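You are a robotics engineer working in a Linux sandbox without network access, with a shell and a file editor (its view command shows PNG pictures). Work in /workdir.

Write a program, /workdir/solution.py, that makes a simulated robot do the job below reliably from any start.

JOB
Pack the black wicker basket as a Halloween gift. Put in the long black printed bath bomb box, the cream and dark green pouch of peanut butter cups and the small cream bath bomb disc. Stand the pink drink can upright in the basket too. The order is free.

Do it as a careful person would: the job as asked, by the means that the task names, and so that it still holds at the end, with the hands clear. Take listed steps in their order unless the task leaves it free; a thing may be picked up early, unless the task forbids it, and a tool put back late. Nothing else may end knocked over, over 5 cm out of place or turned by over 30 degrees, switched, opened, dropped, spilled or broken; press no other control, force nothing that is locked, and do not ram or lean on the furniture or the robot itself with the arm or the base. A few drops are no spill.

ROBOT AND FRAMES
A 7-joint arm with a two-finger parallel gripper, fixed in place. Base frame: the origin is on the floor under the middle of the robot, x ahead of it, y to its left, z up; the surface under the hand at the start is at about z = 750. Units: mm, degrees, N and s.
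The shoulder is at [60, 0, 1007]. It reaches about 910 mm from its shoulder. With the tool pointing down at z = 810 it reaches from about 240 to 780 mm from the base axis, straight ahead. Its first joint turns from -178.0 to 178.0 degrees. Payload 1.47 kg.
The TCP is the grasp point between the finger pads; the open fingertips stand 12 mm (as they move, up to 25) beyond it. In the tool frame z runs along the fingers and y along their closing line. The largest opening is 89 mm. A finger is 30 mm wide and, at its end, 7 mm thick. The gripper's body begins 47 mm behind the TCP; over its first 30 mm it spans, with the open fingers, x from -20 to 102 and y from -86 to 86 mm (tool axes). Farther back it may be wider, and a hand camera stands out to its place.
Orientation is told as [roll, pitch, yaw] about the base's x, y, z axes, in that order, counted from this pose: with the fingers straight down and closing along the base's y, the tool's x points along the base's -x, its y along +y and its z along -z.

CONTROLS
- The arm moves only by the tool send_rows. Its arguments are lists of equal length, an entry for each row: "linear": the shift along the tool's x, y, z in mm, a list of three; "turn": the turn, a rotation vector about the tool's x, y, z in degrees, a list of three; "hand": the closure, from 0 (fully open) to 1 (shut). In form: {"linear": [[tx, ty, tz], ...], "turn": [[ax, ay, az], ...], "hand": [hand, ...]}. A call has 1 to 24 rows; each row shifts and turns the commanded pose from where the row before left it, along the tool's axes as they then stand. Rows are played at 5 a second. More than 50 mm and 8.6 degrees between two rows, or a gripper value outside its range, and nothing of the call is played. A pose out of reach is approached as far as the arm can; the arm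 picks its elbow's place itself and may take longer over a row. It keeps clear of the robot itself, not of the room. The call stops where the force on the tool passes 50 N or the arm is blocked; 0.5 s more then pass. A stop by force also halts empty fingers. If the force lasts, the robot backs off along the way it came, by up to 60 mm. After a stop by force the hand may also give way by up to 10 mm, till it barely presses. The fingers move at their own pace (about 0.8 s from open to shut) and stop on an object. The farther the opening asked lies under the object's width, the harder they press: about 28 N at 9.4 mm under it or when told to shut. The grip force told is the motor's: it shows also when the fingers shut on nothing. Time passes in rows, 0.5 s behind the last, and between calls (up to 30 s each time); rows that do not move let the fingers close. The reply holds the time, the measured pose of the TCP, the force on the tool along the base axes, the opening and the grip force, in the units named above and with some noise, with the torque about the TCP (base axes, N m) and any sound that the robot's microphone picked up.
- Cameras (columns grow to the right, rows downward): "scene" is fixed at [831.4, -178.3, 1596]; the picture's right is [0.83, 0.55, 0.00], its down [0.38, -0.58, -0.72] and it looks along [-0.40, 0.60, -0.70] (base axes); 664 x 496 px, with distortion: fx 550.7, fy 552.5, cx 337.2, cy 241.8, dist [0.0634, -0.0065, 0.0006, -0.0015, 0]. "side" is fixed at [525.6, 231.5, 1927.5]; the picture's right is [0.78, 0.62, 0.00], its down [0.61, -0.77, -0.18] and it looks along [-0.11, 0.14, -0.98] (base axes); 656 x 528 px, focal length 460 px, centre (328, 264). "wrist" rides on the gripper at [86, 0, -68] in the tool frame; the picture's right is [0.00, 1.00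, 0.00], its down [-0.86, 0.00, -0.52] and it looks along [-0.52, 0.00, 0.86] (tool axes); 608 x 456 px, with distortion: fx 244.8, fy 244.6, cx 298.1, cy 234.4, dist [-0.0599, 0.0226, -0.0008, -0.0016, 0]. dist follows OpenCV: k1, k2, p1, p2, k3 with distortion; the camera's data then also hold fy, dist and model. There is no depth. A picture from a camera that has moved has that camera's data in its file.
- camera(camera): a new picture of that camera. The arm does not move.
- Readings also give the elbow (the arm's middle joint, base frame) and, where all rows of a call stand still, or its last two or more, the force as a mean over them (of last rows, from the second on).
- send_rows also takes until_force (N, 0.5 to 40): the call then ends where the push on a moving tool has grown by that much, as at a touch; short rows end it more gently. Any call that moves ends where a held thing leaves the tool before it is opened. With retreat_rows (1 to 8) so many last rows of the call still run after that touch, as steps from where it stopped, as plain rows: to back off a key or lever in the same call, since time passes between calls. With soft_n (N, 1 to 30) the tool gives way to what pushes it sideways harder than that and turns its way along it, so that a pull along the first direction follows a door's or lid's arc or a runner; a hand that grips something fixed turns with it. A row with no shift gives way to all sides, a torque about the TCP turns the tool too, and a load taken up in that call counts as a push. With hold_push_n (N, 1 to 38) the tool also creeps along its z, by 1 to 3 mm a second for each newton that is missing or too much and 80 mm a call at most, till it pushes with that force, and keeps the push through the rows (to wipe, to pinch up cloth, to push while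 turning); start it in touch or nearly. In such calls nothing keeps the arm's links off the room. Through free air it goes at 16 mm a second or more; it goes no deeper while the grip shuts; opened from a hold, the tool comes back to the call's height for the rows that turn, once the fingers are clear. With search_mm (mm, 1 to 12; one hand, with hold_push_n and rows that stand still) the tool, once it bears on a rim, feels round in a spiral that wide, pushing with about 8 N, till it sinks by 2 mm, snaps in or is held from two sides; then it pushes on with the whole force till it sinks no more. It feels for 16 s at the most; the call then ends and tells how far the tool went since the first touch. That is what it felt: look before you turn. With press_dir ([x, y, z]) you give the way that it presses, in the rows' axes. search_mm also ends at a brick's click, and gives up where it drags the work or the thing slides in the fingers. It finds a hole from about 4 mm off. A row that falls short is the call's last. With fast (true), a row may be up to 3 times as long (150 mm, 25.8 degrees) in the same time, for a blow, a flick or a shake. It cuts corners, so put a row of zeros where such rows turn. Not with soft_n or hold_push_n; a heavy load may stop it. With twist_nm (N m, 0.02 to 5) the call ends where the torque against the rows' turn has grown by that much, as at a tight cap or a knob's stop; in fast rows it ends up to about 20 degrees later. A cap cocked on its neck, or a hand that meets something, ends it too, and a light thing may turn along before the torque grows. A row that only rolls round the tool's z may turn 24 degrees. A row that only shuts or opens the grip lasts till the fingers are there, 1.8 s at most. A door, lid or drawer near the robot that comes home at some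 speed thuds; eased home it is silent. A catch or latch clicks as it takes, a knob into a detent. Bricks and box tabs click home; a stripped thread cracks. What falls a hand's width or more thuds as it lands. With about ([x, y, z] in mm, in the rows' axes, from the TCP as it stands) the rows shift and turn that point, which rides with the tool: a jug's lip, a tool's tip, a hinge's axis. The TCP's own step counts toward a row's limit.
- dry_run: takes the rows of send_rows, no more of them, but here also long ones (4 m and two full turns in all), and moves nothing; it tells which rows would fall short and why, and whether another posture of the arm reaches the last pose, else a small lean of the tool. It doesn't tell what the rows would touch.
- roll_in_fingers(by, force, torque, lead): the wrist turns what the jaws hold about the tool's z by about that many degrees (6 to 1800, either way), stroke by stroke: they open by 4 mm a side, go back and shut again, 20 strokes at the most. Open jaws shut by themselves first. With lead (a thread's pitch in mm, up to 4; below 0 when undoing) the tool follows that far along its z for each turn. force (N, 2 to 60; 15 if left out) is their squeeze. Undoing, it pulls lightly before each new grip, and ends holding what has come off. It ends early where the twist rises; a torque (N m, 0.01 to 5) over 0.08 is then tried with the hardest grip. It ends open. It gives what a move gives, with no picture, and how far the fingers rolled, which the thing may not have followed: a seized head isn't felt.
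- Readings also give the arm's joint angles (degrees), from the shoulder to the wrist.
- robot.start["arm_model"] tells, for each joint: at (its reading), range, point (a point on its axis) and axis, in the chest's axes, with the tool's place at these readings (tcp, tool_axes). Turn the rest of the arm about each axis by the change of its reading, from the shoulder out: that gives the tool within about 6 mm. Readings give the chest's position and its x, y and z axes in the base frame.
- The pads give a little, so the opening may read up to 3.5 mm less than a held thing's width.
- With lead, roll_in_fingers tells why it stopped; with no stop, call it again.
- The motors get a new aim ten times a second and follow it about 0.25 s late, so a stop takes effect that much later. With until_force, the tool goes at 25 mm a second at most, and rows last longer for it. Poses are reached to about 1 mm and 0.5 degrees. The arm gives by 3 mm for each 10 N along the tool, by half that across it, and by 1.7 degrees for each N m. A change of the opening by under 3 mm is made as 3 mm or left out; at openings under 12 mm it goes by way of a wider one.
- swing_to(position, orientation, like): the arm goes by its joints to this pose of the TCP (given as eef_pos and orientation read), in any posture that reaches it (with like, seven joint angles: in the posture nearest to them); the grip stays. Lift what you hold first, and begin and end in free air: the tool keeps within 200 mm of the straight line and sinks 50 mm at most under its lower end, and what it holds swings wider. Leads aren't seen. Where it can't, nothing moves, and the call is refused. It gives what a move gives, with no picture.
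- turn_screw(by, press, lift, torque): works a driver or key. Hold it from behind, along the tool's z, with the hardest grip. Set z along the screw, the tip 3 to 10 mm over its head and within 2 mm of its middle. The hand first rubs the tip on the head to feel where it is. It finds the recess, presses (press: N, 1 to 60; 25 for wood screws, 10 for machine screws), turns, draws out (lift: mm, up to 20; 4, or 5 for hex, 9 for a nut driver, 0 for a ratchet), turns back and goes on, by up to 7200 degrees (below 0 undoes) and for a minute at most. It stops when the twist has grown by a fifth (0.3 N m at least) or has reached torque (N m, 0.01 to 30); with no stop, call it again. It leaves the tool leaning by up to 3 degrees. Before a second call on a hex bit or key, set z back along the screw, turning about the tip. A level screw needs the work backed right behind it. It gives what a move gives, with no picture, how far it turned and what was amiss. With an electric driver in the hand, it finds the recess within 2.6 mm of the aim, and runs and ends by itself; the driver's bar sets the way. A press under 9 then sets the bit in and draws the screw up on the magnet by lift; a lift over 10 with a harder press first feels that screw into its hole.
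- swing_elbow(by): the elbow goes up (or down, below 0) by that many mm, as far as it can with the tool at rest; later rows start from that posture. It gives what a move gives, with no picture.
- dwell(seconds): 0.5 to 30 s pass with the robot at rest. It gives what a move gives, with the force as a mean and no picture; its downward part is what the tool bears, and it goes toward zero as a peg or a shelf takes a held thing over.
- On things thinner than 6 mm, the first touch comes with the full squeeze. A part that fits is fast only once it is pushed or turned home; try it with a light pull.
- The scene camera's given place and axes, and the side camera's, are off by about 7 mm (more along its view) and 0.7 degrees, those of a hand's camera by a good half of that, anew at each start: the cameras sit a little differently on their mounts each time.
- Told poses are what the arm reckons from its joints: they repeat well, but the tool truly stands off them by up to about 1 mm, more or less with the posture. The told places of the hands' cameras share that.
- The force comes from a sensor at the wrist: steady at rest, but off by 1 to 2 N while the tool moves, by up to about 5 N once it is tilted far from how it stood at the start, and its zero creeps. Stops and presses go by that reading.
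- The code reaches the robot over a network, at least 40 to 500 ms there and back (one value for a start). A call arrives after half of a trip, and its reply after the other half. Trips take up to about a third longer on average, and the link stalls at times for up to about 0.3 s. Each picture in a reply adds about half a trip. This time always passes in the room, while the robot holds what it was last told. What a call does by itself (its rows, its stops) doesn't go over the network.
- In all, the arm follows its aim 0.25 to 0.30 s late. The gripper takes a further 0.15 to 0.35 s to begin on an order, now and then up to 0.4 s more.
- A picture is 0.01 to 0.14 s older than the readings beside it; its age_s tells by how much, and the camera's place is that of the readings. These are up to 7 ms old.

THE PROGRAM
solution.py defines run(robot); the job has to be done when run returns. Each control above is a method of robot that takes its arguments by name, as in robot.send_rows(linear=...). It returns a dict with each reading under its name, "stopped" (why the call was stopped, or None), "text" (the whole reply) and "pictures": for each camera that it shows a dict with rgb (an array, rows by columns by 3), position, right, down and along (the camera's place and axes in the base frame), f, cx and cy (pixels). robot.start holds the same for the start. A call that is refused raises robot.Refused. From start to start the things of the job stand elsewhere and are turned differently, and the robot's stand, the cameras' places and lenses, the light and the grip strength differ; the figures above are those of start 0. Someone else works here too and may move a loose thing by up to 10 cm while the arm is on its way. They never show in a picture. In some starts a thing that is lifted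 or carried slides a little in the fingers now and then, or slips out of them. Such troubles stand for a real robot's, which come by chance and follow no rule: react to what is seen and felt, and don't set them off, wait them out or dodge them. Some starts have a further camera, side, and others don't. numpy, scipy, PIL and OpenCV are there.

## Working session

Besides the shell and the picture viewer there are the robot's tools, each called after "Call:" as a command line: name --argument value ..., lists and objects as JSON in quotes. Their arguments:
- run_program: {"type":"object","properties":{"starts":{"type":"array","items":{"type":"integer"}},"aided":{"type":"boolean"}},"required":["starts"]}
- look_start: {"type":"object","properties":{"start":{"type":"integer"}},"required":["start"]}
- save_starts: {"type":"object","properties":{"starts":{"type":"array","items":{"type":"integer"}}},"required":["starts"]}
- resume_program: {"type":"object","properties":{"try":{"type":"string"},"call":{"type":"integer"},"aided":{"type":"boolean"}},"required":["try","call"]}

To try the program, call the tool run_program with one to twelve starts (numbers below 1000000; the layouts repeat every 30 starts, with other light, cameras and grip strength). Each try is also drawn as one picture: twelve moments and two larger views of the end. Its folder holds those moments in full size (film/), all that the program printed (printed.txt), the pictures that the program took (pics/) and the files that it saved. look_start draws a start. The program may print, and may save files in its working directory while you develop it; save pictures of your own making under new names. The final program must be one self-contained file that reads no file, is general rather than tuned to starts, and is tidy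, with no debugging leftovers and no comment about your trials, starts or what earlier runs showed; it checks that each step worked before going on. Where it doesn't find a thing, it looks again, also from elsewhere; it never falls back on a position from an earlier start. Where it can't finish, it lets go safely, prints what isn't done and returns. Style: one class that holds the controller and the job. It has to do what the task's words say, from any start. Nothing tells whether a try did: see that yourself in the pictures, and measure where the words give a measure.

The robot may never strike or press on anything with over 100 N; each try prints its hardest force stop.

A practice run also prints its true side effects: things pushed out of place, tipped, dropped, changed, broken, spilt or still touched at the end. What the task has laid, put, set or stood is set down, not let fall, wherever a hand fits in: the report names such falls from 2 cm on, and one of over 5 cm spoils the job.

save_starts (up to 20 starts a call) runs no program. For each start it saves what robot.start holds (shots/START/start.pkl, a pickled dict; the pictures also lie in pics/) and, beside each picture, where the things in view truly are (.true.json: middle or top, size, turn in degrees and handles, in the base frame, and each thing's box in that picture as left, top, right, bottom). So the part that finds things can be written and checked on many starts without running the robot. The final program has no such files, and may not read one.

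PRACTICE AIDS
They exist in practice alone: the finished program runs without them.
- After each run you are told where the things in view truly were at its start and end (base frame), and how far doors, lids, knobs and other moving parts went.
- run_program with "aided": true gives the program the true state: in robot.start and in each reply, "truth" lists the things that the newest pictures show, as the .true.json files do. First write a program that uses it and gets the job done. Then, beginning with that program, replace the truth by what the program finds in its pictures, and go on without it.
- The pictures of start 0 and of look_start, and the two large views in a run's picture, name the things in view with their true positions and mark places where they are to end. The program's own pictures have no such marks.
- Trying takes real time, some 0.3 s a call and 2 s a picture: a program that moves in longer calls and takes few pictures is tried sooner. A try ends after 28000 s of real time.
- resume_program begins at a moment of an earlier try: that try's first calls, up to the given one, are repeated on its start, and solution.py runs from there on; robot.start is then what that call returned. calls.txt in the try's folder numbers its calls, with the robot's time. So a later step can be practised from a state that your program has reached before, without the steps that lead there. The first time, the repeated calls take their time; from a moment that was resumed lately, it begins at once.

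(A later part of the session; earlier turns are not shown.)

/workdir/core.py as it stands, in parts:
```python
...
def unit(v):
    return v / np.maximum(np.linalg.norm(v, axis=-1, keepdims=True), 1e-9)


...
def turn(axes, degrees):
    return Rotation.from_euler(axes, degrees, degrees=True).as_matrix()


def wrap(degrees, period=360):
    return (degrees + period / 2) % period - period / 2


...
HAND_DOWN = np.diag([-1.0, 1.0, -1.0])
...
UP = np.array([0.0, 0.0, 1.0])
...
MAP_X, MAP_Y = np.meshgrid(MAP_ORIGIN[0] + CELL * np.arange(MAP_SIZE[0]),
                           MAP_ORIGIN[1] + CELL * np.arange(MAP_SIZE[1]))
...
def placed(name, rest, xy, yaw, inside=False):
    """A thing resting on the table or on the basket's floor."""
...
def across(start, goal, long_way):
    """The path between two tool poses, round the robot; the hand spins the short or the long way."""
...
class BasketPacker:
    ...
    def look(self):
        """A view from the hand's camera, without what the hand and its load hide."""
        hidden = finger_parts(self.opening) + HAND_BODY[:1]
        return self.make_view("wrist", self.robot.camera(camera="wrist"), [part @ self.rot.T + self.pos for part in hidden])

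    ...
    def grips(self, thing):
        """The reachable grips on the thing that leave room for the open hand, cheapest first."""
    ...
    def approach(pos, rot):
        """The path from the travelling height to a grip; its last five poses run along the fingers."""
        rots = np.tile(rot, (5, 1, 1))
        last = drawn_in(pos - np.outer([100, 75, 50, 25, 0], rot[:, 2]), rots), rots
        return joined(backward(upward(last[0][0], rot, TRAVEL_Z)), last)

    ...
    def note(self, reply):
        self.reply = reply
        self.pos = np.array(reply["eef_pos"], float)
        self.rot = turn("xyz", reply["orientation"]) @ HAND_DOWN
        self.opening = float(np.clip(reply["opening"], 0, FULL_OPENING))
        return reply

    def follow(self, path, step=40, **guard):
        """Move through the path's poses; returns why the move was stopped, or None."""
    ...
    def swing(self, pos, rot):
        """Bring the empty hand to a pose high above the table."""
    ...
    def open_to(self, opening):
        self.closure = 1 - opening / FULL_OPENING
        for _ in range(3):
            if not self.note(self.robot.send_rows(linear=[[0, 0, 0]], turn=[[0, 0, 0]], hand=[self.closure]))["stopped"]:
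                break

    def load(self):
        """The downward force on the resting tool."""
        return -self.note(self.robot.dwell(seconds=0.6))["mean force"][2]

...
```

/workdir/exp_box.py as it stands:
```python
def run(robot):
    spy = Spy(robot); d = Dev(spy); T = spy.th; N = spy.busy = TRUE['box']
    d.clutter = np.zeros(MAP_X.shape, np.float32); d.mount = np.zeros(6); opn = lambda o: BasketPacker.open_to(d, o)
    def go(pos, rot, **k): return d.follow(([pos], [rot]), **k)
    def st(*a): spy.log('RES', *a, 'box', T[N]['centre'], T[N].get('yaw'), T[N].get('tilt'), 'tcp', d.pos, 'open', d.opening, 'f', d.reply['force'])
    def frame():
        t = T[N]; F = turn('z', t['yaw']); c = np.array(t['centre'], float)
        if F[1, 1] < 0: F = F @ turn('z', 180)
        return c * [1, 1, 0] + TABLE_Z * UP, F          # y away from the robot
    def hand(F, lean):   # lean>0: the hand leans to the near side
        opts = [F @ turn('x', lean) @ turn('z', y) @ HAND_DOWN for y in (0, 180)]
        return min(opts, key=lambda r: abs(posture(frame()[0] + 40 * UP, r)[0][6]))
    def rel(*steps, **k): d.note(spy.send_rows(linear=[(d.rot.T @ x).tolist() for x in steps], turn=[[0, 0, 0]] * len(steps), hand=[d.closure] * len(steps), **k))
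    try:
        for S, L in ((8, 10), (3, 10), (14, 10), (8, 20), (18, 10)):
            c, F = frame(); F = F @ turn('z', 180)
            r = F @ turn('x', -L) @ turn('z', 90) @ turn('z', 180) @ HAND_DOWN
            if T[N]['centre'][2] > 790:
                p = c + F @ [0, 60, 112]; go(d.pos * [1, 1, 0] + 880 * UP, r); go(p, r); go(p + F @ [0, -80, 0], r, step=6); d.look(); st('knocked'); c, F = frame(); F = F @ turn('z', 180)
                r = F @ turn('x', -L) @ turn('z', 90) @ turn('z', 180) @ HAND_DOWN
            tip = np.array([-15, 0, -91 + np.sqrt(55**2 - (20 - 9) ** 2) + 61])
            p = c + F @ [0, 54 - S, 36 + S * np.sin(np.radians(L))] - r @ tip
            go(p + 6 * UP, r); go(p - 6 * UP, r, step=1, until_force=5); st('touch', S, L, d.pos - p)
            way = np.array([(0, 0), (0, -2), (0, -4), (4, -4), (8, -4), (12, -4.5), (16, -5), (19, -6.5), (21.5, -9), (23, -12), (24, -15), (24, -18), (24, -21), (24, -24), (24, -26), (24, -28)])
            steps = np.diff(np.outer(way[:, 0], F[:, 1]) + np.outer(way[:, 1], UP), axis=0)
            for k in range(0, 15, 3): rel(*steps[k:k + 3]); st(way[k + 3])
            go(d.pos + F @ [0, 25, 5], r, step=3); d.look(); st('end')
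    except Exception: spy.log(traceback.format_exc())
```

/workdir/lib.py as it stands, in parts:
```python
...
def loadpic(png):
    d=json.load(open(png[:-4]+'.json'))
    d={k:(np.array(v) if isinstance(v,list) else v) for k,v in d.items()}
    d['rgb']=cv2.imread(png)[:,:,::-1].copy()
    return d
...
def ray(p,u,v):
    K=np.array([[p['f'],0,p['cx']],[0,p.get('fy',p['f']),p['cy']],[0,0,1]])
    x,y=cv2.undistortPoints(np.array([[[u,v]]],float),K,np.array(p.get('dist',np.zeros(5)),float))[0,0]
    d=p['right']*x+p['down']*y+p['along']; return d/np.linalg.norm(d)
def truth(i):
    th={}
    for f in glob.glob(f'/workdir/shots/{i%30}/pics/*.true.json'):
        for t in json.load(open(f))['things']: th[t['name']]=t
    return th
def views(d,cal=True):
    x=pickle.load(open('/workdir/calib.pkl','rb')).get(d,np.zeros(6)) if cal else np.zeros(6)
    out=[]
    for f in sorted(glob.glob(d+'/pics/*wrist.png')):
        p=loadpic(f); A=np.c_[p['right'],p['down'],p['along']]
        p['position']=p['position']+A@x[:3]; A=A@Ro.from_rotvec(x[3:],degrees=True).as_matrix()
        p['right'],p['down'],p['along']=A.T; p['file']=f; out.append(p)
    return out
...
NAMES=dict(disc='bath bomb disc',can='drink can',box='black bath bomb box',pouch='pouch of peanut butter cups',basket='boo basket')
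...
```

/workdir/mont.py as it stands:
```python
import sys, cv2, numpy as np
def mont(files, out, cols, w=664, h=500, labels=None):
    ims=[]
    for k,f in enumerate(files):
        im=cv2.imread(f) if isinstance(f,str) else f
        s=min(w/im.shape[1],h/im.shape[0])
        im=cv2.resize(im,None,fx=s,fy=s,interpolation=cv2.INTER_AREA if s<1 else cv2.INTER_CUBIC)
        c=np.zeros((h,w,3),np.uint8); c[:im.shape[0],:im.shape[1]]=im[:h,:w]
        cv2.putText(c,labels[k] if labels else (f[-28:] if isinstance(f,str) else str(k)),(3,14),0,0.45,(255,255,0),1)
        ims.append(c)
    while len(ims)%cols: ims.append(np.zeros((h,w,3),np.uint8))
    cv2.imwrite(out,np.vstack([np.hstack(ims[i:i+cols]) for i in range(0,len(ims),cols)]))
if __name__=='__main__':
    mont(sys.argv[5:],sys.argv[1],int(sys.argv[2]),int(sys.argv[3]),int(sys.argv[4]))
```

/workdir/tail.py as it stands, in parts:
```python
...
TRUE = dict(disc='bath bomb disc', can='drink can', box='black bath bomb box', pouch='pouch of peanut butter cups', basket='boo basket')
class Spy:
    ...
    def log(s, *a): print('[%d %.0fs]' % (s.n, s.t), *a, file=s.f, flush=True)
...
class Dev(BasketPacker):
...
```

Call:
resume_program --try "019_start10" --call 26 --aided true

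```text
start 10: the program ran to its end; ended at 101 s after 45 calls; force stops 0; side effects: none; picture: runs/021_start10/film.png
truly, at the start (base frame, mm): black bath bomb box middle [648.0, 70.0, 804.0], turned -114.0 degrees; boo basket middle [415.0, -120.0, 846.0], turned 90.0 degrees; pouch of peanut butter cups middle [620.0, -568.0, 847.0], turned 77.0 degrees; drink can middle [679.0, 326.0, 807.0], turned 122.0 degrees; basket top [415.0, -120.0, 756.0], turned 90.0 degrees; bath bomb disc middle [340.0, 401.0, 773.0], turned -111.0 degrees
truly, at the end (base frame, mm): black bath bomb box middle [700.0, 179.0, 768.0], turned -168.0 degrees; boo basket middle [415.0, -120.0, 846.0], turned 90.0 degrees; pouch of peanut butter cups middle [620.0, -568.0, 847.0], turned 77.0 degrees; drink can middle [679.0, 326.0, 807.0], turned 122.0 degrees; basket top [415.0, -120.0, 756.0], turned 90.0 degrees; bath bomb disc middle [340.0, 401.0, 773.0], turned -111.0 degrees; bath bomb box flap middle [576.0, 152.0, 768.0], turned to 0.0 degrees (shut 0.0, open 150.0); pouch of crispy chocolates middle [550.0, 365.0, 845.0], turned 78.0 degrees; navy box lid middle [872.0, 431.0, 777.0], turned 102.0 degrees; halloween tumbler middle [715.0, 465.0, 836.0], turned 100.0 degrees; candy corn plush toy middle [1000.0, 400.0, 824.0]; wooden gift tag middle [760.0, -325.0, 752.0], turned 98.0 degrees; tumbler lid middle [715.0, 465.0, 920.0], turned 100.0 degrees; wooden gift tag middle [680.0, -350.0, 752.0], turned 40.0 degrees
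truly, parts that move: bath bomb box flap turns from 0 (shut) to 150 (open) degrees: 0 at the start, 0 to 0 on the way, 0 at the end
```

```bash
cd /workdir && grep -v STOP runs/021_start10/log.txt | sed 's/open 39.6//; s/RES//; s/\.0,/,/g' | cut -c1-150
```

```text
[2 42s]  touch 8 10 [ 0.3  0.  -6.2] box [700, 179, 768.0] -168.0 90 tcp [713.8 115.5 802.1] open 88.8 f [0.4, 0.1, 0.3]
[3 44s]  [ 4. -4.] box [700, 179, 768.0] -168.0 90 tcp [713.8 111.6 798.7] open 88.8 f [0.1, 0.1, 0.6]
[4 45s]  [16. -5.] box [700, 179, 768.0] -168.0 90 tcp [716.4  99.5 796.9] open 88.8 f [0.1, -0.1, -0.1]
[5 46s]  [ 23. -12.] box [700, 179, 768.0] -168.0 90 tcp [717.6  92.7 790.3] open 88.8 f [0, -0.3, 0.1]
[6 47s]  [ 24. -21.] box [700, 179, 768.0] -168.0 90 tcp [718.6  91.9 781.6] open 88.8 f [-0.1, 0.1, 0.0]
[7 48s]  [ 24. -28.] box [700, 179, 768.0] -168.0 90 tcp [717.8  92.  774.1] open 88.8 f [-0.1, -0.3, 0.2]
[9 51s]  end box [700, 179, 768.0] -168.0 90 tcp [723.   68.4 778.7] open 88.8 f [-0.1, -0.2, 0.1]
[11 55s]  touch 3 10 [-0.1 -0.  -4. ] box [700, 179, 768.0] -168.0 90 tcp [714.4 110.6 803.4] open 88.8 f [-0.1, 0.2, -0.2]
[12 56s]  [ 4. -4.] box [700, 179, 768.0] -168.0 90 tcp [715.3 107.  798.8] open 88.8 f [0.1, -0.1, 0.0]
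[13 57s]  [16. -5.] box [700, 179, 768.0] -168.0 90 tcp [717.2  95.2 797.9] open 88.8 f [0.1, 0.2, 0.4]
[14 58s]  [ 23. -12.] box [700, 179, 768.0] -168.0 90 tcp [719.1  88.3 791.2] open 88.8 f [0.3, 0.1, 0.4]
[15 59s]  [ 24. -21.] box [700, 179, 768.0] -168.0 90 tcp [720.   87.4 782.4] open 88.8 f [0.2, 0.2, 0.5]
[16 61s]  [ 24. -28.] box [700, 179, 768.0] -168.0 90 tcp [719.5  87.5 774.8] open 88.8 f [0.1, -0.1, 0.0]
[18 63s]  end box [700, 179, 768.0] -168.0 90 tcp [724.8  63.9 780.2] open 88.8 f [0, 0.4, 0.0]
[20 67s]  touch 14 10 [-0.2  0.  -5.8] box [700, 179, 768.0] -168.0 90 tcp [712.1 121.4 803.6] open 88.8 f [-0.2, 0.4, 0.2]
[21 68s]  [ 4. -4.] box [700, 179, 768.0] -168.0 90 tcp [712.4 117.5 799.8] open 88.8 f [0.2, 0.2, -0.1]
[22 70s]  [16. -5.] box [700, 179, 768.0] -168.0 90 tcp [715.3 106.1 798.7] open 88.8 f [0.2, 0.1, -0.3]
[23 71s]  [ 23. -12.] box [700, 179, 768.0] -168.0 90 tcp [716.5  99.8 791.8] open 88.8 f [0.1, 0, 0.1]
[24 72s]  [ 24. -21.] box [700, 179, 768.0] -168.0 90 tcp [717.   98.5 782.6] open 88.8 f [0.3, 0.2, 0.1]
[25 73s]  [ 24. -28.] box [700, 179, 768.0] -168.0 90 tcp [716.7  98.7 775.6] open 88.8 f [0.5, 0.2, -0.2]
[27 76s]  end box [700, 179, 768.0] -168.0 90 tcp [722.4  74.7 780.9] open 88.8 f [0, 0.2, 0.2]
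[29 80s]  touch 8 20 [-0.9 -1.3 -7. ] box [700, 179, 768.0] -168.0 90 tcp [713.3 110.9 799.1] open 88.8 f [0.4, 0.1, 0.1]
[30 81s]  [ 4. -4.] box [700, 179, 768.0] -168.0 90 tcp [714.3 107.  795.1] open 88.8 f [-0.5, 0, -0.2]
[31 82s]  [16. -5.] box [700, 179, 768.0] -168.0 90 tcp [717.1  95.5 794.1] open 88.8 f [0, 0, 0.1]
[32 84s]  [ 23. -12.] box [700, 179, 768.0] -168.0 90 tcp [718.7  88.6 786.9] open 88.8 f [0.3, 0.1, 0.1]
[33 85s]  [ 24. -21.] box [700, 179, 768.0] -168.0 90 tcp [718.2  87.3 778. ] open 88.8 f [0.1, -0.2, 0.0]
[34 86s]  [ 24. -28.] box [700, 179, 768.0] -168.0 90 tcp [718.5  87.7 771.2] open 88.8 f [0.1, 0, 0.3]
[36 88s]  end box [700, 179, 768.0] -168.0 90 tcp [724.2  63.1 776.8] open 88.8 f [0.1, 0.4, -0.1]
[38 92s]  touch 18 10 [-0.7  0.6 -6.2] box [700, 179, 768.0] -168.0 90 tcp [710.7 125.9 803.8] open 88.8 f [0.2, 0.1, 0.2]
[39 94s]  [ 4. -4.] box [700, 179, 768.0] -168.0 90 tcp [711.7 122.6 800.1] open 88.8 f [0, 0, 0.2]
[40 95s]  [16. -5.] box [700, 179, 768.0] -168.0 90 tcp [714.1 110.8 798.2] open 88.8 f [-0.2, 0, -0.1]
[41 96s]  [ 23. -12.] box [700, 179, 768.0] -168.0 90 tcp [715.7 103.7 792.2] open 88.8 f [-0.2, 0.2, 0.0]
[42 97s]  [ 24. -21.] box [700, 179, 768.0] -168.0 90 tcp [715.8 103.  782.9] open 88.8 f [-0.2, -0.3, -0.1]
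[43 98s]  [ 24. -28.] box [700, 179, 768.0] -168.0 90 tcp [715.9 102.9 775.8] open 88.8 f [0.1, 0.4, 0.1]
[45 101s]  end box [700, 179, 768.0] -168.0 90 tcp [721.1  78.5 780.5] open 88.8 f [0.2, -0.1, 0.0]
```

```bash
cd /workdir && sed -i 's/^        for S, L in ((8, 10), (3, 10), (14, 10), (8, 20), (18, 10)):/        opn(40)\n        for S, L in ((8, 10), (3, 10), (14, 10), (8, 20)):/; s/, '"'"'tcp'"'"', d.pos, '"'"'open'"'"', d.opening//' exp_box.py; cat core.py tail.py exp_box.py > solution.py
```

```text
(no output)
```

Call:
resume_program --try "019_start10" --call 26 --aided true

```text
start 10: the program ran to its end; ended at 93 s after 41 calls; force stops 0; side effects: none; picture: runs/022_start10/film.png
truly, at the start (base frame, mm): black bath bomb box middle [648.0, 70.0, 804.0], turned -114.0 degrees; boo basket middle [415.0, -120.0, 846.0], turned 90.0 degrees; pouch of peanut butter cups middle [620.0, -568.0, 847.0], turned 77.0 degrees; drink can middle [679.0, 326.0, 807.0], turned 122.0 degrees; basket top [415.0, -120.0, 756.0], turned 90.0 degrees; bath bomb disc middle [340.0, 401.0, 773.0], turned -111.0 degrees
truly, at the end (base frame, mm): black bath bomb box middle [695.0, 241.0, 768.0], turned -175.0 degrees; boo basket middle [415.0, -120.0, 846.0], turned 90.0 degrees; pouch of peanut butter cups middle [620.0, -568.0, 847.0], turned 77.0 degrees; drink can middle [679.0, 327.0, 807.0], turned 122.0 degrees; basket top [415.0, -120.0, 756.0], turned 90.0 degrees; bath bomb disc middle [340.0, 401.0, 773.0], turned -111.0 degrees; bath bomb box flap middle [569.0, 230.0, 768.0], turned to 0.0 degrees (shut 0.0, open 150.0); pouch of crispy chocolates middle [550.0, 365.0, 845.0], turned 78.0 degrees; halloween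 tumbler middle [715.0, 465.0, 836.0], turned 100.0 degrees; navy box lid middle [872.0, 431.0, 777.0], turned 102.0 degrees; candy corn plush toy middle [1000.0, 400.0, 824.0]; tumbler lid middle [715.0, 465.0, 920.0], turned 100.0 degrees; straw middle [792.0, 550.0, 754.0], turned 93.0 degrees; wooden gift tag middle [760.0, -325.0, 752.0], turned 98.0 degrees
truly, parts that move: bath bomb box flap turns from 0 (shut) to 150 (open) degrees: 0 at the start, 0 to 0 on the way, 0 at the end
```

```bash
cd /workdir && grep -v STOP runs/022_start10/log.txt | sed 's/open 39.6//; s/RES//; s/\.0,/,/g' | cut -c1-150
```

```text
[3 42s]  touch 8 10 [0.8 0.3 0.6] box [700, 179, 768.0] -168.0 90 f [0, 0.1, 1.5]
[4 43s]  [ 4. -4.] box [701, 177, 773.0] -168.0 85 f [-1.1, 0.2, 5.5]
[5 45s]  [16. -5.] box [703, 166, 790.0] -168.0 64 f [-0.6, -0.3, 4.6]
[6 46s]  [ 23. -12.] box [704, 153, 805.0] -170.0 30 f [0.4, -0.2, 1.0]
[7 47s]  [ 24. -21.] box [697, 197, 768.0] -170.0 90 f [0, 0, 0.0]
[8 48s]  [ 24. -28.] box [697, 197, 768.0] -170.0 90 f [0.1, 0.1, -0.1]
[10 50s]  end box [697, 197, 768.0] -170.0 90 f [-0.1, -0.1, 0.1]
[12 55s]  touch 3 10 [ 1.  -0.3  0.7] box [697, 197, 768.0] -170.0 90 f [-0.5, -0.2, 1.8]
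[13 56s]  [ 4. -4.] box [698, 195, 773.0] -170.0 84 f [-1.7, -0.2, 5.8]
[14 57s]  [16. -5.] box [700, 183, 790.0] -170.0 63 f [1, -0.2, 3.5]
[15 58s]  [ 23. -12.] box [696, 202, 772.0] -170.0 85 f [0.1, 0, 0.4]
[16 59s]  [ 24. -21.] box [696, 204, 768.0] -170.0 90 f [0.3, 0.2, 0.0]
[17 60s]  [ 24. -28.] box [696, 204, 768.0] -170.0 90 f [-0.1, 0.1, 0.1]
[19 63s]  end box [696, 204, 768.0] -170.0 90 f [0, 0.4, -0.2]
[21 67s]  touch 14 10 [0.2 0.8 1.1] box [696, 204, 768.0] -170.0 90 f [-0.1, 0.3, 0.7]
[22 68s]  [ 4. -4.] box [696, 202, 773.0] -170.0 84 f [-1, 0.2, 5.5]
[23 69s]  [16. -5.] box [698, 194, 785.0] -170.0 70 f [-0.5, 0.9, 6.1]
[24 70s]  [ 23. -12.] box [700, 182, 797.0] -170.0 52 f [-2.9, -3.6, 13.1]
[25 71s]  [ 24. -21.] box [702, 163, 804.0] -176.0 0 f [-0.1, 0, 0.3]
[26 73s]  [ 24. -28.] box [702, 163, 804.0] -176.0 0 f [-0.1, 0.3, 0.0]
[28 75s]  end box [702, 163, 804.0] -176.0 0 f [-0.1, 0.4, -0.1]
[32 80s]  knocked box [696, 236, 768.0] -176.0 90 f [-0.2, 0.3, 0.1]
[34 84s]  touch 8 20 [-0.3 -0.6  0.7] box [697, 236, 768.0] -176.0 90 f [-0.1, -0.3, 1.1]
[35 86s]  [ 4. -4.] box [697, 235, 771.0] -176.0 87 f [-1.2, 0.7, 5.5]
[36 87s]  [16. -5.] box [698, 224, 788.0] -176.0 66 f [0.5, 0, 3.5]
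[37 88s]  [ 23. -12.] box [695, 241, 770.0] -175.0 88 f [0.1, -0.3, 0.3]
[38 89s]  [ 24. -21.] box [695, 241, 768.0] -175.0 90 f [-0.2, -0.2, -0.1]
[39 90s]  [ 24. -28.] box [695, 241, 768.0] -175.0 90 f [-0.1, 0, 0.2]
[41 93s]  end box [695, 241, 768.0] -175.0 90 f [-0.2, 0, -0.2]
```

```bash
cd /workdir && python3 - <<'E'
s=open('exp_box.py').read()
s=s[:s.index("    try:")]+'''    WAYS = dict(
        slowarc=[(0, -3.5), (6, -3), (13, -3), (20, -3.5), (26, -5.5), (31, -9), (34, -13), (36, -18), (37, -23), (37, -27)],
        fastarc=[(0, -3.5), (12, -3), (24, -5), (37, -27)],
        slowjam=[(0, -4), (8, -4), (16, -5), (21, -8), (24, -15), (24, -21), (24, -27)],
        fastjam=[(0, -4), (10, -4), (20, -5), (26, -27)])
    def setup(S, L, flip):
        c, F = frame(); F = F @ turn('z', flip); r = F @ turn('x', -L) @ turn('z', 270) @ HAND_DOWN
        return c, F, r, c + F @ [0, 54 - S, 36 + S * np.sin(np.radians(L))] - r @ np.array([-15, 0, 23.9])
    try:
        opn(40)
        for name in WAYS:
          for S in (6, 10, 14, 18):
            c, F, r, p = setup(S, 10, 180)
            if T[N]['centre'][2] > 790:
                p = c + F @ [0, 50, 115]; go(d.pos * [1, 1, 0] + 865 * UP, r); go(p, r); go(p + F @ [0, -70, 0], r, step=8); c, F, r, p = setup(S, 10, 180)
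            if abs(c[1] - 140) > 35:    # drag it back
                q = c + 58 * UP; go(d.pos * [1, 1, 0] + 830 * UP, r); go(q + 10 * UP, r); go(q - 5 * UP, r, step=2, until_force=5); e = np.array([700, 140, 0]) - c * [1, 1, 0]; rel(-3 * UP, *[e / 6] * 6, 20 * UP); c, F, r, p = setup(S, 10, 180)
            go(d.pos * [1, 1, 0] + 830 * UP, r); go(p + 6 * UP, r); go(p - 6 * UP, r, step=1, until_force=5); c0 = T[N]['centre']
            way = np.array([(0, 0)] + WAYS[name]); rel(*np.diff(np.outer(way[:, 0], F[:, 1]) + np.outer(way[:, 1], UP), axis=0))
            go(d.pos + F @ [0, 25, 5], r, step=5); st(name, S, 'from', c0)
    except Exception: spy.log(traceback.format_exc())
'''
open('exp_box.py','w').write(s)
E
cat core.py tail.py exp_box.py > solution.py
```

```text
(no output)
```

Call:
resume_program --try "019_start10" --call 26 --aided true

```text
start 10: the program ran to its end; ended at 273 s after 141 calls; force stops 0; side effects: none; picture: runs/023_start10/film.png
truly, at the start (base frame, mm): black bath bomb box middle [648.0, 70.0, 804.0], turned -114.0 degrees; boo basket middle [415.0, -120.0, 846.0], turned 90.0 degrees; pouch of peanut butter cups middle [620.0, -568.0, 847.0], turned 77.0 degrees; drink can middle [679.0, 326.0, 807.0], turned 122.0 degrees; basket top [415.0, -120.0, 756.0], turned 90.0 degrees; bath bomb disc middle [340.0, 401.0, 773.0], turned -111.0 degrees
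truly, at the end (base frame, mm): black bath bomb box middle [691.0, 109.0, 804.0], turned 143.0 degrees; boo basket middle [415.0, -120.0, 846.0], turned 90.0 degrees; pouch of peanut butter cups middle [620.0, -568.0, 847.0], turned 77.0 degrees; drink can middle [679.0, 326.0, 807.0], turned 122.0 degrees; basket top [415.0, -120.0, 756.0], turned 90.0 degrees; bath bomb disc middle [340.0, 401.0, 773.0], turned -111.0 degrees; bath bomb box flap middle [589.0, 185.0, 803.0], turned to 0.0 degrees (shut 0.0, open 150.0); pouch of crispy chocolates middle [550.0, 365.0, 845.0], turned 78.0 degrees; halloween tumbler middle [715.0, 465.0, 836.0], turned 100.0 degrees; navy box lid middle [872.0, 431.0, 777.0], turned 102.0 degrees; wooden gift tag middle [760.0, -325.0, 752.0], turned 98.0 degrees; tumbler lid middle [715.0, 465.0, 920.0], turned 100.0 degrees; candy corn plush toy middle [1000.0, 400.0, 824.0]; wooden gift tag middle [680.0, -350.0, 752.0], turned 40.0 degrees
truly, parts that move: bath bomb box flap turns from 0 (shut) to 150 (open) degrees: 0 at the start, 0 to 0 on the way, 0 at the end
```

```bash
cd /workdir && grep -v FORCE runs/023_start10/log.txt | sed 's/open 39.6//; s/RES//; s/\.0,/,/g' | cut -c1-150
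```

```text
[10 54s]  slowarc 6 from [703, 143, 768.0] box [704, 137, 768.0] -174.0 90 f [0.1, 0.7, 0.1]
[15 62s]  slowarc 10 from [704, 137, 768.0] box [706, 145, 768.0] -176.0 90 f [-0.1, 0, -0.1]
[20 72s]  slowarc 14 from [706, 145, 768.0] box [705, 155, 768.0] -176.0 90 f [0.1, 0.3, 0.1]
[25 81s]  slowarc 18 from [705, 155, 768.0] box [707, 102, 804.0] -178.0 0 f [-0.1, 0, -0.1]
[33 94s]  fastarc 6 from [705, 173, 768.0] box [708, 108, 804.0] -176.0 0 f [0.1, 0, -0.2]
[45 117s]  fastarc 10 from [704, 144, 768.0] box [704, 84, 804.0] -178.0 0 f [-0.3, 0, -0.2]
[53 130s]  fastarc 14 from [702, 158, 768.0] box [705, 102, 804.0] 179.0 0 f [0.4, 0.5, 0.1]
[61 143s]  fastarc 18 from [706, 175, 768.0] box [706, 122, 804.0] 177.0 0 f [-0.1, 0, 0.2]
[73 162s]  slowjam 6 from [704, 146, 768.0] box [695, 93, 804.0] 171.0 0 f [-0.4, 0.1, -0.2]
[81 177s]  slowjam 10 from [706, 165, 768.0] box [699, 120, 804.0] 165.0 0 f [0.1, 0.3, 0.0]
[93 198s]  slowjam 14 from [705, 145, 768.0] box [691, 106, 804.0] 155.0 0 f [0.1, 0, 0.0]
[101 211s] STOP send_rows  row 5: the held thing left the tool [682.9, 83.3, 788.0] [-0.2, -0.4, -0.4] 
[101 211s]  slowjam 18 from [723, 172, 768.0] box [704, 124, 804.0] 154.0 0 f [-0.2, -0.4, -0.4]
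[113 230s]  fastjam 6 from [709, 147, 768.0] box [681, 101, 804.0] 148.0 0 f [-0.5, 0, 0.0]
[121 242s]  fastjam 10 from [719, 162, 768.0] box [698, 117, 804.0] 148.0 0 f [-0.3, 0, 0.0]
[133 260s] STOP send_rows  row 4: the held thing left the tool [647.9, 62.6, 786.2] [-0.4, -0.2, -0.4] 
[133 260s]  fastjam 14 from [708, 143, 768.0] box [677, 96, 804.0] 143.0 0 f [-0.4, -0.2, -0.4]
[141 273s] STOP send_rows  row 5: the held thing left the tool [661.8, 76.1, 788.2] [-0.3, -0.6, -0.3] 
[141 273s]  fastjam 18 from [722, 155, 768.0] box [691, 109, 804.0] 143.0 0 f [-0.3, -0.6, -0.3]
```

```bash
cd /workdir && ls runs/013_start13/pics | grep wrist.png | tr '\n' ' '; tail -2 runs/013_start8/calls.txt runs/013_start13/calls.txt; python3 mont.py v/a.png 2 640 456 runs/013_start8/pics/080_wrist.png $(ls runs/013_start8/film/11*) $(ls runs/013_start13/pics/*wrist.png | tail -1) $(ls runs/013_start13/film/11*)
```

```text
000_wrist.png 013_wrist.png 026_wrist.png 035_wrist.png 044_wrist.png tail: option used in invalid context -- 2
```

View /workdir/v/a.png

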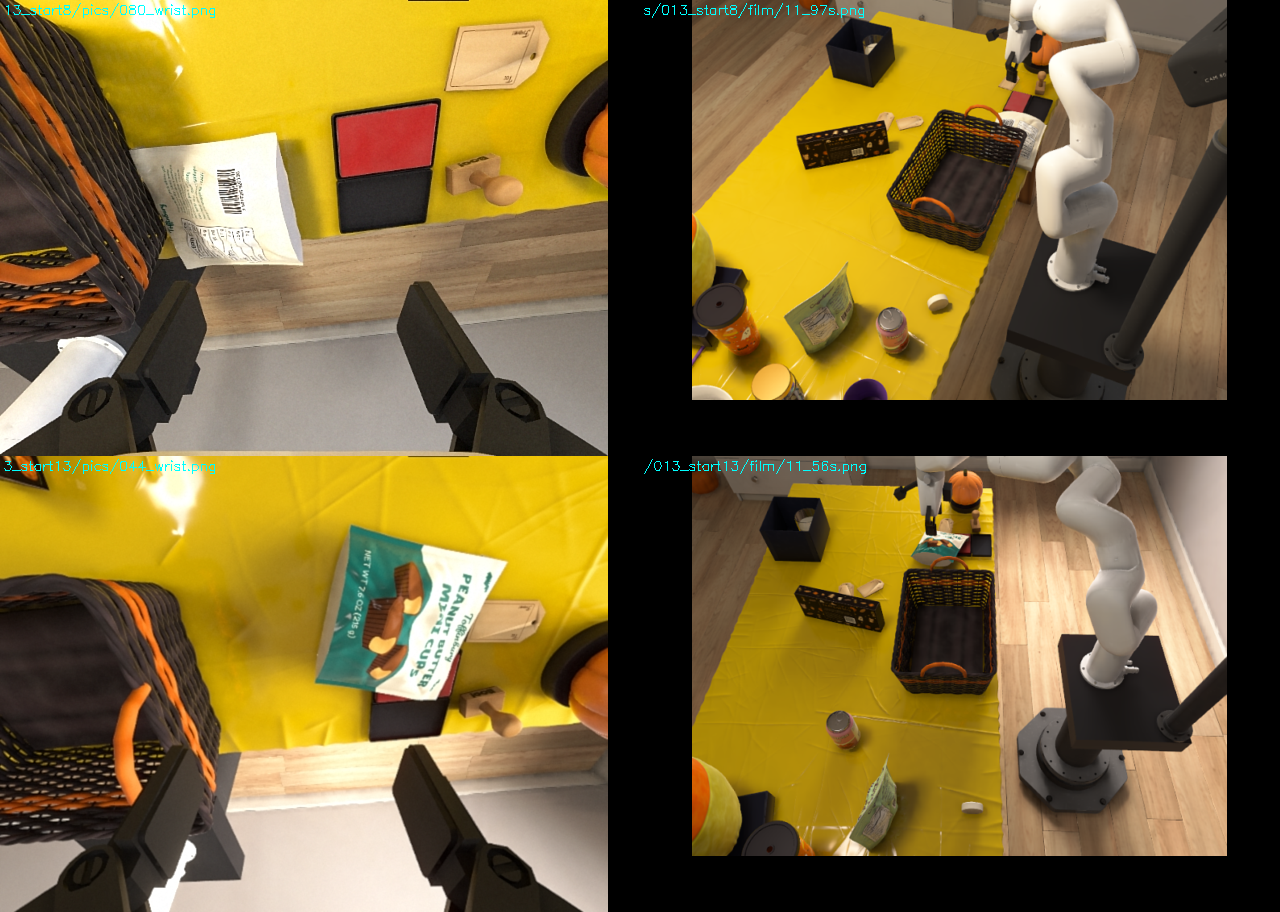

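```bash
cd /workdir && python3 - <<'E'
from lib import *
for s in (29,7,22,19):
    T={}
    import re,os
    for f in glob.glob(f'runs/*_start{s}/views.pkl')[-1:]:
        import core,sys
        try: T=pickle.load(open(f,'rb'))[-1]['truth']
        except Exception as e: print(e)
    T.update(truth(s)); c=np.array(T[NAMES['pouch']]['centre']); print(s,c,T[NAMES['pouch']]['yaw'],[(k[:10],t['centre'][:2]) for k,t in T.items() if 'centre' in t and np.hypot(*(t['centre']-c)[:2])<450])
E
```

```text
29 [ 528. -421.  847.] 98.0 [('pouch of p', [528.0, -421.0])]
7 [772.  64. 847.] -172.0 [('black bath', [691.0, 482.0]), ('boo basket', [414.0, 244.0]), ('pouch of p', [772.0, 64.0]), ('wooden gif', [803.0, 343.0]), ('boo stamp', [739.0, -194.0]), ('pumpkin la', [866.0, -265.0]), ('ink pad', [703.0, -89.0]), ('ink pad li', [652.0, -140.0]), ('bath bomb ', [482.0, 119.0]), ('navy gift ', [1096.0, 318.0]), ('pumpkin la', [910.0, -221.0]), ('jar candle', [1103.0, 269.0])]
22 [ 512. -436.  847.] 87.0 [('boo basket', [415.0, -120.0]), ('pouch of p', [512.0, -436.0])]
19 [ 524. -309.  847.] -170.0 [('black bath', [809.0, -44.0]), ('boo basket', [415.0, -20.0]), ('pouch of p', [524.0, -309.0]), ('bath bomb ', [427.0, 91.0]), ('wooden gif', [760.0, -225.0]), ('pumpkin la', [375.0, -700.0]), ('boo stamp', [335.0, -560.0]), ('ink pad', [384.0, -460.0]), ('navy gift ', [950.0, -450.0]), ('ink pad li', [312.0, -460.0]), ('pumpkin la', [437.0, -700.0])]
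```

```bash
cd /workdir && cat > exp_lie.py <<'E'

def run(robot):
    spy = Spy(robot); d = Dev(spy); T = spy.th; N = spy.busy = TRUE['pouch']
    d.clutter = np.zeros(MAP_X.shape, np.float32); d.mount = np.zeros(6); opn = lambda o: BasketPacker.open_to(d, o)
    def go(pos, rot, **k): return d.follow(([np.array(pos, float)], [rot]), **k)
    def st(*a): spy.log('RES', *a, {k: v for k, v in T[N].items() if k in ('centre', 'yaw', 'size')}, 'tcp', d.pos, 'open', d.opening, 'f', d.reply['force'])
    def rel(*steps, **k): d.note(spy.send_rows(linear=[(d.rot.T @ x).tolist() for x in steps], turn=[[0, 0, 0]] * len(steps), hand=[d.closure] * len(steps), **k))
    try:
        t = T[N]; p = placed('pouch', 'standing', t['centre'], t['yaw']); g = d.grips(p)[0]
        d.swing(*[a[0] for a in d.approach(g.pos, g.rot)]); opn(89); go(g.pos, g.rot); opn(0); go(g.pos + 230 * UP, g.rot)
        r = turn('z', wrap(-t['yaw'], 180)) @ g.rot
        d.follow(across((d.pos, d.rot), (np.array([660, 70, 1150.]), r), False)); go([680, 70, 960], r); go([680, 70, 915], r, step=3, until_force=3); opn(89); go([680, 70, 1000], r); opn(0)
        go([680, 0, 1000], r); go([680, 0, 900], r); go([680, 140, 880], r, step=8); go([680, 140, 1000], r); opn(89); st('knocked')
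        for pos, rot in ((np.array([650, 130, 950.]), turn('y', -20) @ turn('z', 180) @ HAND_DOWN), (np.array([640, 130, 850.]), turn('y', -40) @ HAND_DOWN)):
            d.swing(pos + 100 * UP, rot); go(pos, rot); d.look()
    except Exception: spy.log(traceback.format_exc())
E
cat core.py tail.py exp_lie.py > solution.py
```

```text
(no output)
```

Call:
run_program --starts '[8]' --aided true

```text
start 8: the program ran to its end; ended at 49 s after 24 calls; force stops 0; side effects: peanut pouch was dropped, not set down; pouch of peanut butter cups was let fall 7 cm into its place; picture: runs/024_start8/film.png
truly, at the start (base frame, mm): black bath bomb box middle [790.0, -140.0, 804.0], turned 37.0 degrees; boo basket middle [415.0, -120.0, 846.0], turned 90.0 degrees; pouch of peanut butter cups middle [384.0, -402.0, 847.0], turned 171.0 degrees; drink can middle [394.0, 344.0, 807.0], turned -123.0 degrees; basket top [415.0, -120.0, 756.0], turned 90.0 degrees; bath bomb disc middle [337.0, 226.0, 773.0], turned 41.0 degrees
truly, at the end (base frame, mm): black bath bomb box middle [790.0, -140.0, 804.0], turned 37.0 degrees; boo basket middle [415.0, -120.0, 846.0], turned 90.0 degrees; pouch of peanut butter cups middle [703.0, 217.0, 773.0]; drink can middle [394.0, 344.0, 807.0], turned -123.0 degrees; basket top [415.0, -120.0, 756.0], turned 90.0 degrees; bath bomb disc middle [337.0, 226.0, 773.0], turned 41.0 degrees; pouch of crispy chocolates middle [550.0, 365.0, 845.0], turned 78.0 degrees; bath bomb box flap middle [891.0, -63.0, 803.0], turned to 0.0 degrees (shut 0.0, open 150.0); halloween tumbler middle [715.0, 465.0, 836.0], turned 100.0 degrees; tumbler lid middle [715.0, 465.0, 920.0], turned 100.0 degrees;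 navy box lid middle [872.0, 431.0, 777.0], turned 102.0 degrees; candy corn plush toy middle [955.0, 412.0, 871.0], turned 90.0 degrees; candy jar lid middle [550.0, 550.0, 862.0], turned 90.0 degrees; candy jar middle [550.0, 550.0, 807.0], turned 90.0 degrees
truly, parts that move: ink pad lid turns from 0 (shut) to 180 (open) degrees: 180 at the start, 180 to 180 on the way, 180 at the end; bath bomb box flap turns from 0 (shut) to 150 (open) degrees: 0 at the start, 0 to 0 on the way, 0 at the end
```

```bash
cd /workdir && cut -c1-220 runs/024_start8/log.txt; python3 mont.py v/a.png 2 640 456 $(ls runs/024_start8/pics/*wrist.png | tail -2) $(ls runs/024_start8/film/* | tail -5 | sed -n '1p;5p')
```

```text
[8 20s] STOP send_rows  row 9: FORCE [679.6, 70.2, 942.5] [0.5, 0.2, 0.3] open 1.7
[16 36s] RES knocked {'centre': [703.0, 217.0, 773.0]} tcp [680.1 140.1 999.5] open 88.7 f [0.2, 0.0, -0.2]
```

View /workdir/v/a.png

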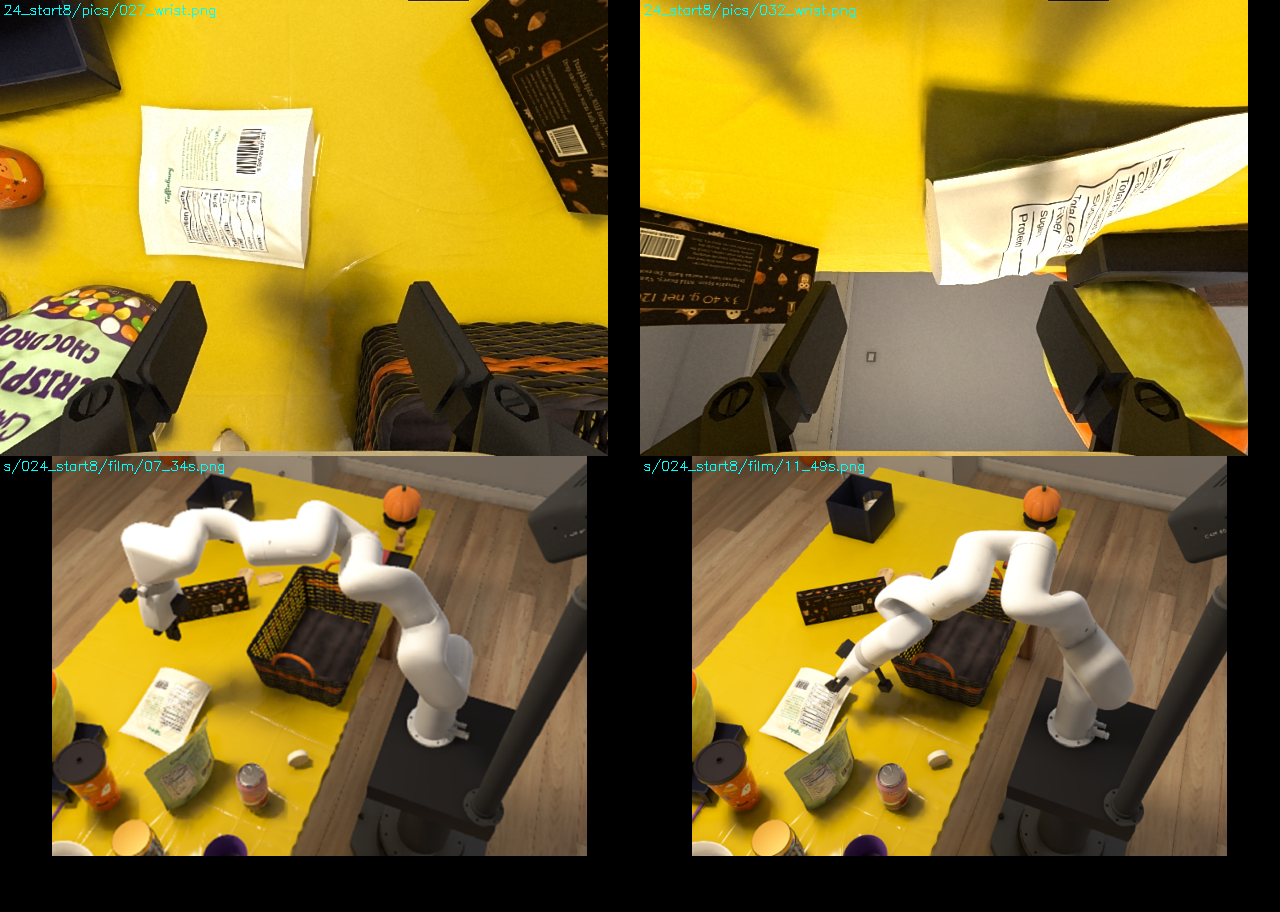

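```bash
cd /workdir && python3 - <<'E'
from lib import *
a=loadpic('runs/024_start8/pics/027_wrist.png'); b=loadpic('runs/024_start8/pics/032_wrist.png'); sc=loadpic('runs/024_start8/pics/000_scene.png')
def tri(p,u,q,v):
    r1=ray(p,*u); r2=ray(q,*v); t=np.linalg.lstsq(np.c_[r1,-r2],q['position']-p['position'],rcond=None)[0]; return p['position']+t[0]*r1, q['position']+t[1]*r2
print(tri(a,(305,267),b,(288,180)), tri(a,(312,109),b,(301,283)))
for z in (760,775,790): print(z,[a['position']+ray(a,*u)*(z-a['position'][2])/ray(a,*u)[2] for u in ((142,106),(146,255))])
for u in ((400,165),(500,135),(600,113)):
    for x in (620,628): r=ray(b,*u); print(u,b['position']+r*(x-b['position'][0])/r[0],end=' ')
    print()
E
```

```text
(array([621.8 , 121.77, 788.79]), array([621.85, 124.1 , 788.7 ])) (array([775.15, 117.57, 812.67]), array([774.85, 131.59, 811.83]))
760 [array([794.32, 299.7 , 760.  ]), array([625.79, 314.35, 760.  ])]
775 [array([789.79, 290.67, 775.  ]), array([630.23, 304.54, 775.  ])]
790 [array([785.26, 281.65, 790.  ]), array([634.66, 294.74, 790.  ])]
(400, 165) [620.   173.32 781.84] (400, 165) [628.   177.3  776.21] 
(500, 135) [620.   224.52 764.14] (500, 135) [628.   233.05 756.93] 
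(600, 113) [620.   277.44 750.87] (600, 113) [628.   290.66 742.48] 
```

```bash
cd /workdir && python3 - <<'E'
s=open('exp_lie.py').read()
s=s[:s.index("    try:")]+'''    try:
        TOP = np.array([710, 305, 750.]); A = unit(np.array([0.06, 1, 0])); r = turn('z', 180 - 3.5) @ HAND_DOWN
        OPEN, BACK, PUSH = 70, 45, 8
        p = TOP - BACK * A
        go(p + 110 * UP, r); opn(OPEN); go(p + 60 * UP, r); go(p + 10 * UP, r, step=4, until_force=PUSH); st('touch'); d.look()
        d.note(spy.send_rows(linear=[[0, 0, 0]] * 3, turn=[[0, 0, 0]] * 3, hand=[d.closure] * 3, hold_push_n=PUSH)); st('press')
        d.closure = 1; d.note(spy.send_rows(linear=[[0, 0, 0]] * 6, turn=[[0, 0, 0]] * 6, hand=[1] * 6, hold_push_n=PUSH)); st('shut'); d.look()
        p = d.pos
        d.follow(([p + 140 * np.sin(a) * UP - 140 * (1 - np.cos(a)) * A for a in np.radians(range(10, 91, 10))], [r] * 9)); st('up'); go(d.pos + 60 * UP, r, step=15); st('lifted', d.load()); d.look()
        go(d.pos - 100 * UP, r, step=3, until_force=3); st('down'); opn(89); go(d.pos + 50 * UP, r); st('free', d.load()); d.look()
    except Exception: spy.log(traceback.format_exc())
'''
open('exp_lie.py','w').write(s)
E
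cat core.py tail.py exp_lie.py > solution.py; tail -9 runs/024_start8/calls.txt
```

```text
16 35.9 s send_rows
17 37.7 s send_rows
18 39.6 s swing_to
19 40.8 s send_rows
20 40.9 s camera
21 43.3 s send_rows
22 46.9 s swing_to
23 48.9 s send_rows
24 49.0 s camera
```

Call:
resume_program --try "024_start8" --call 19 --aided true

```text
start 8: the program ran to its end; ended at 72 s after 18 calls; force stops 0; side effects: peanut pouch was dropped, not set down; pouch of peanut butter cups was let fall 7 cm into its place; picture: runs/025_start8/film.png
truly, at the start (base frame, mm): black bath bomb box middle [790.0, -140.0, 804.0], turned 37.0 degrees; boo basket middle [415.0, -120.0, 846.0], turned 90.0 degrees; pouch of peanut butter cups middle [384.0, -402.0, 847.0], turned 171.0 degrees; drink can middle [394.0, 344.0, 807.0], turned -123.0 degrees; basket top [415.0, -120.0, 756.0], turned 90.0 degrees; bath bomb disc middle [337.0, 226.0, 773.0], turned 41.0 degrees
truly, at the end (base frame, mm): black bath bomb box middle [790.0, -140.0, 804.0], turned 37.0 degrees; boo basket middle [415.0, -120.0, 846.0], turned 90.0 degrees; pouch of peanut butter cups middle [758.0, 229.0, 773.0]; drink can middle [394.0, 344.0, 807.0], turned -123.0 degrees; basket top [415.0, -120.0, 756.0], turned 90.0 degrees; bath bomb disc middle [337.0, 226.0, 773.0], turned 41.0 degrees; pouch of crispy chocolates middle [550.0, 365.0, 845.0], turned 78.0 degrees; tumbler lid middle [715.0, 465.0, 920.0], turned 100.0 degrees; candy corn plush toy middle [955.0, 412.0, 871.0], turned 90.0 degrees; halloween tumbler middle [715.0, 465.0, 836.0], turned 100.0 degrees; navy box lid middle [872.0, 431.0, 777.0], turned 102.0 degrees; candy jar lid middle [550.0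, 550.0, 862.0], turned 90.0 degrees
truly, parts that move: ink pad lid turns from 0 (shut) to 180 (open) degrees: 180 at the start, 180 to 180 on the way, 180 at the end; bath bomb box flap turns from 0 (shut) to 150 (open) degrees: 0 at the start, 0 to 0 on the way, 0 at the end
```

```bash
cd /workdir && cut -c1-220 runs/025_start8/log.txt; python3 mont.py v/a.png 3 500 375 $(ls runs/025_start8/pics/*wrist.png | tail -4) $(ls runs/025_start8/film/* | tail -4 | sed -n '1p;4p')
```

```text
[4 49s] STOP send_rows  row 12: FORCE [709.2, 259.8, 781.4] [1.2, 0.2, 3.1] open 70.5
[4 49s] RES touch {'centre': [704.0, 224.0, 771.0]} tcp [709.2 259.8 781.4] open 70.5 f [1.2, 0.2, 3.1]
[6 51s] RES press {'centre': [704.0, 225.0, 772.0]} tcp [709.3 260.1 779.2] open 70.8 f [1.2, -0.2, 5.9]
[7 54s] RES shut {'centre': [705.0, 235.0, 775.0]} tcp [707.7 261.7 781.8] open 1.7 f [-2.6, -0.6, 8.0]
[9 57s] STOP send_rows  row 9: the held thing left the tool [699.7, 132.7, 914.4] [0.4, 0.3, -0.5] open 0.0
[9 57s] RES up {'centre': [759.0, 230.0, 774.0]} tcp [699.7 132.7 914.4] open 0.0 f [0.4, 0.3, -0.5]
[11 59s] RES lifted 0.52 {'centre': [758.0, 229.0, 773.0]} tcp [699.9 132.4 974.2] open 0.0 f [0.6, 0.1, -0.6]
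[14 68s] RES down {'centre': [758.0, 229.0, 773.0]} tcp [699.6 132.1 875. ] open 0.0 f [0.8, 0.3, -0.3]
[17 72s] RES free 0.04 {'centre': [758.0, 229.0, 773.0]} tcp [699.8 132.7 925.7] open 88.4 f [0.8, 0.3, 0.0]
```

View /workdir/v/a.png

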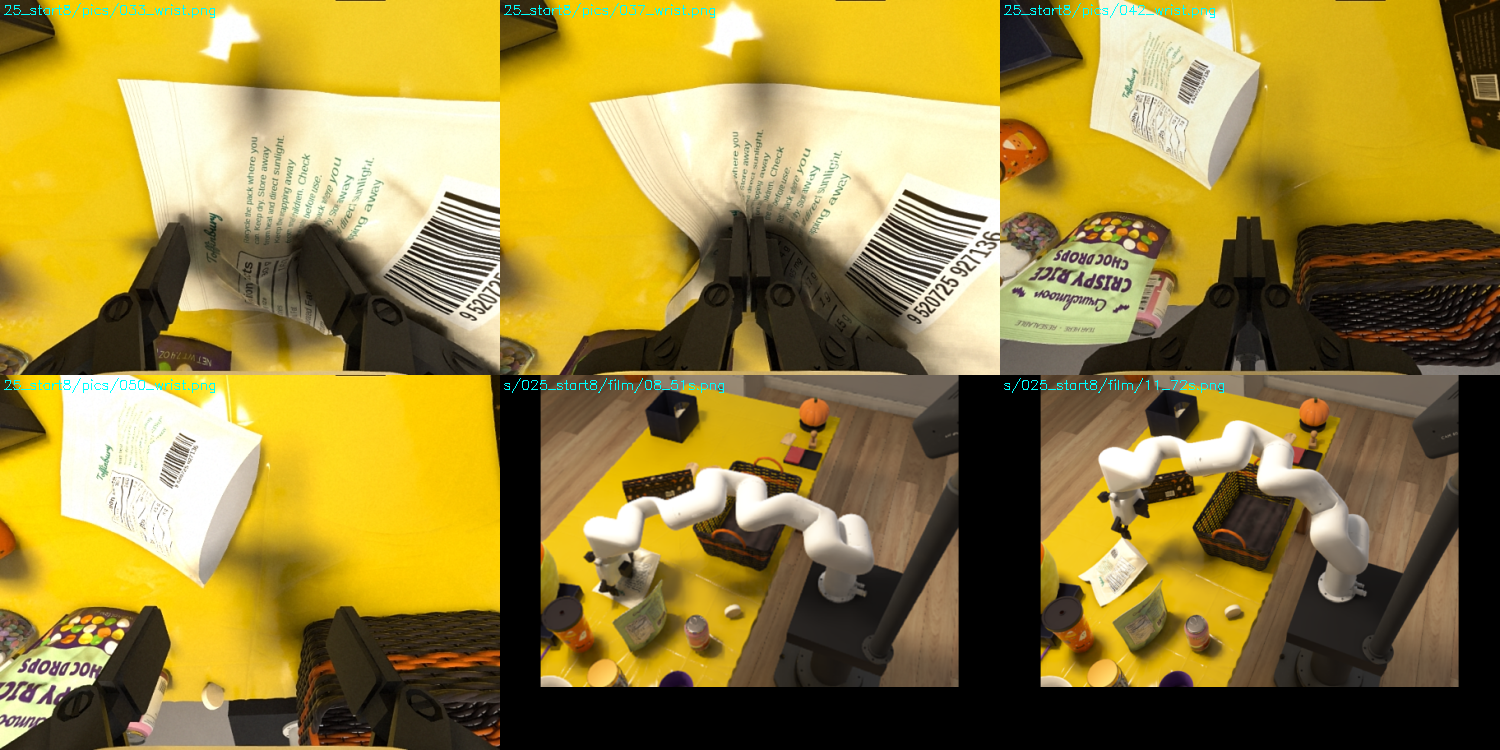

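```bash
cd /workdir && python3 - <<'E'
s=open('exp_lie.py').read()
s=s.replace("OPEN, BACK, PUSH = 70, 45, 8","OPEN, BACK, PUSH = 89, 30, 8")
s=s.replace("""d.closure = 1; d.note(spy.send_rows(linear=[[0, 0, 0]] * 6, turn=[[0, 0, 0]] * 6, hand=[1] * 6, hold_push_n=PUSH)); st('shut'); d.look()""",
"""d.closure = 1; tipz = lambda o: -30 + np.sqrt(55**2 - (o / 2 - 9) ** 2); O = np.r_[np.linspace(89, 0, 9), 0, 0]
        d.note(spy.send_rows(linear=[(r.T @ (A * (b - a) / 2 + UP * (tipz(b) - tipz(a) - 0.6 * (a > 40) * 2))).tolist() for a, b in zip(O, O[1:])], turn=[[0, 0, 0]] * 10, hand=(1 - O[1:] / 89).tolist())); st('shut'); d.look()""")
open('exp_lie.py','w').write(s)
E
cat core.py tail.py exp_lie.py > solution.py
```

```text
(no output)
```

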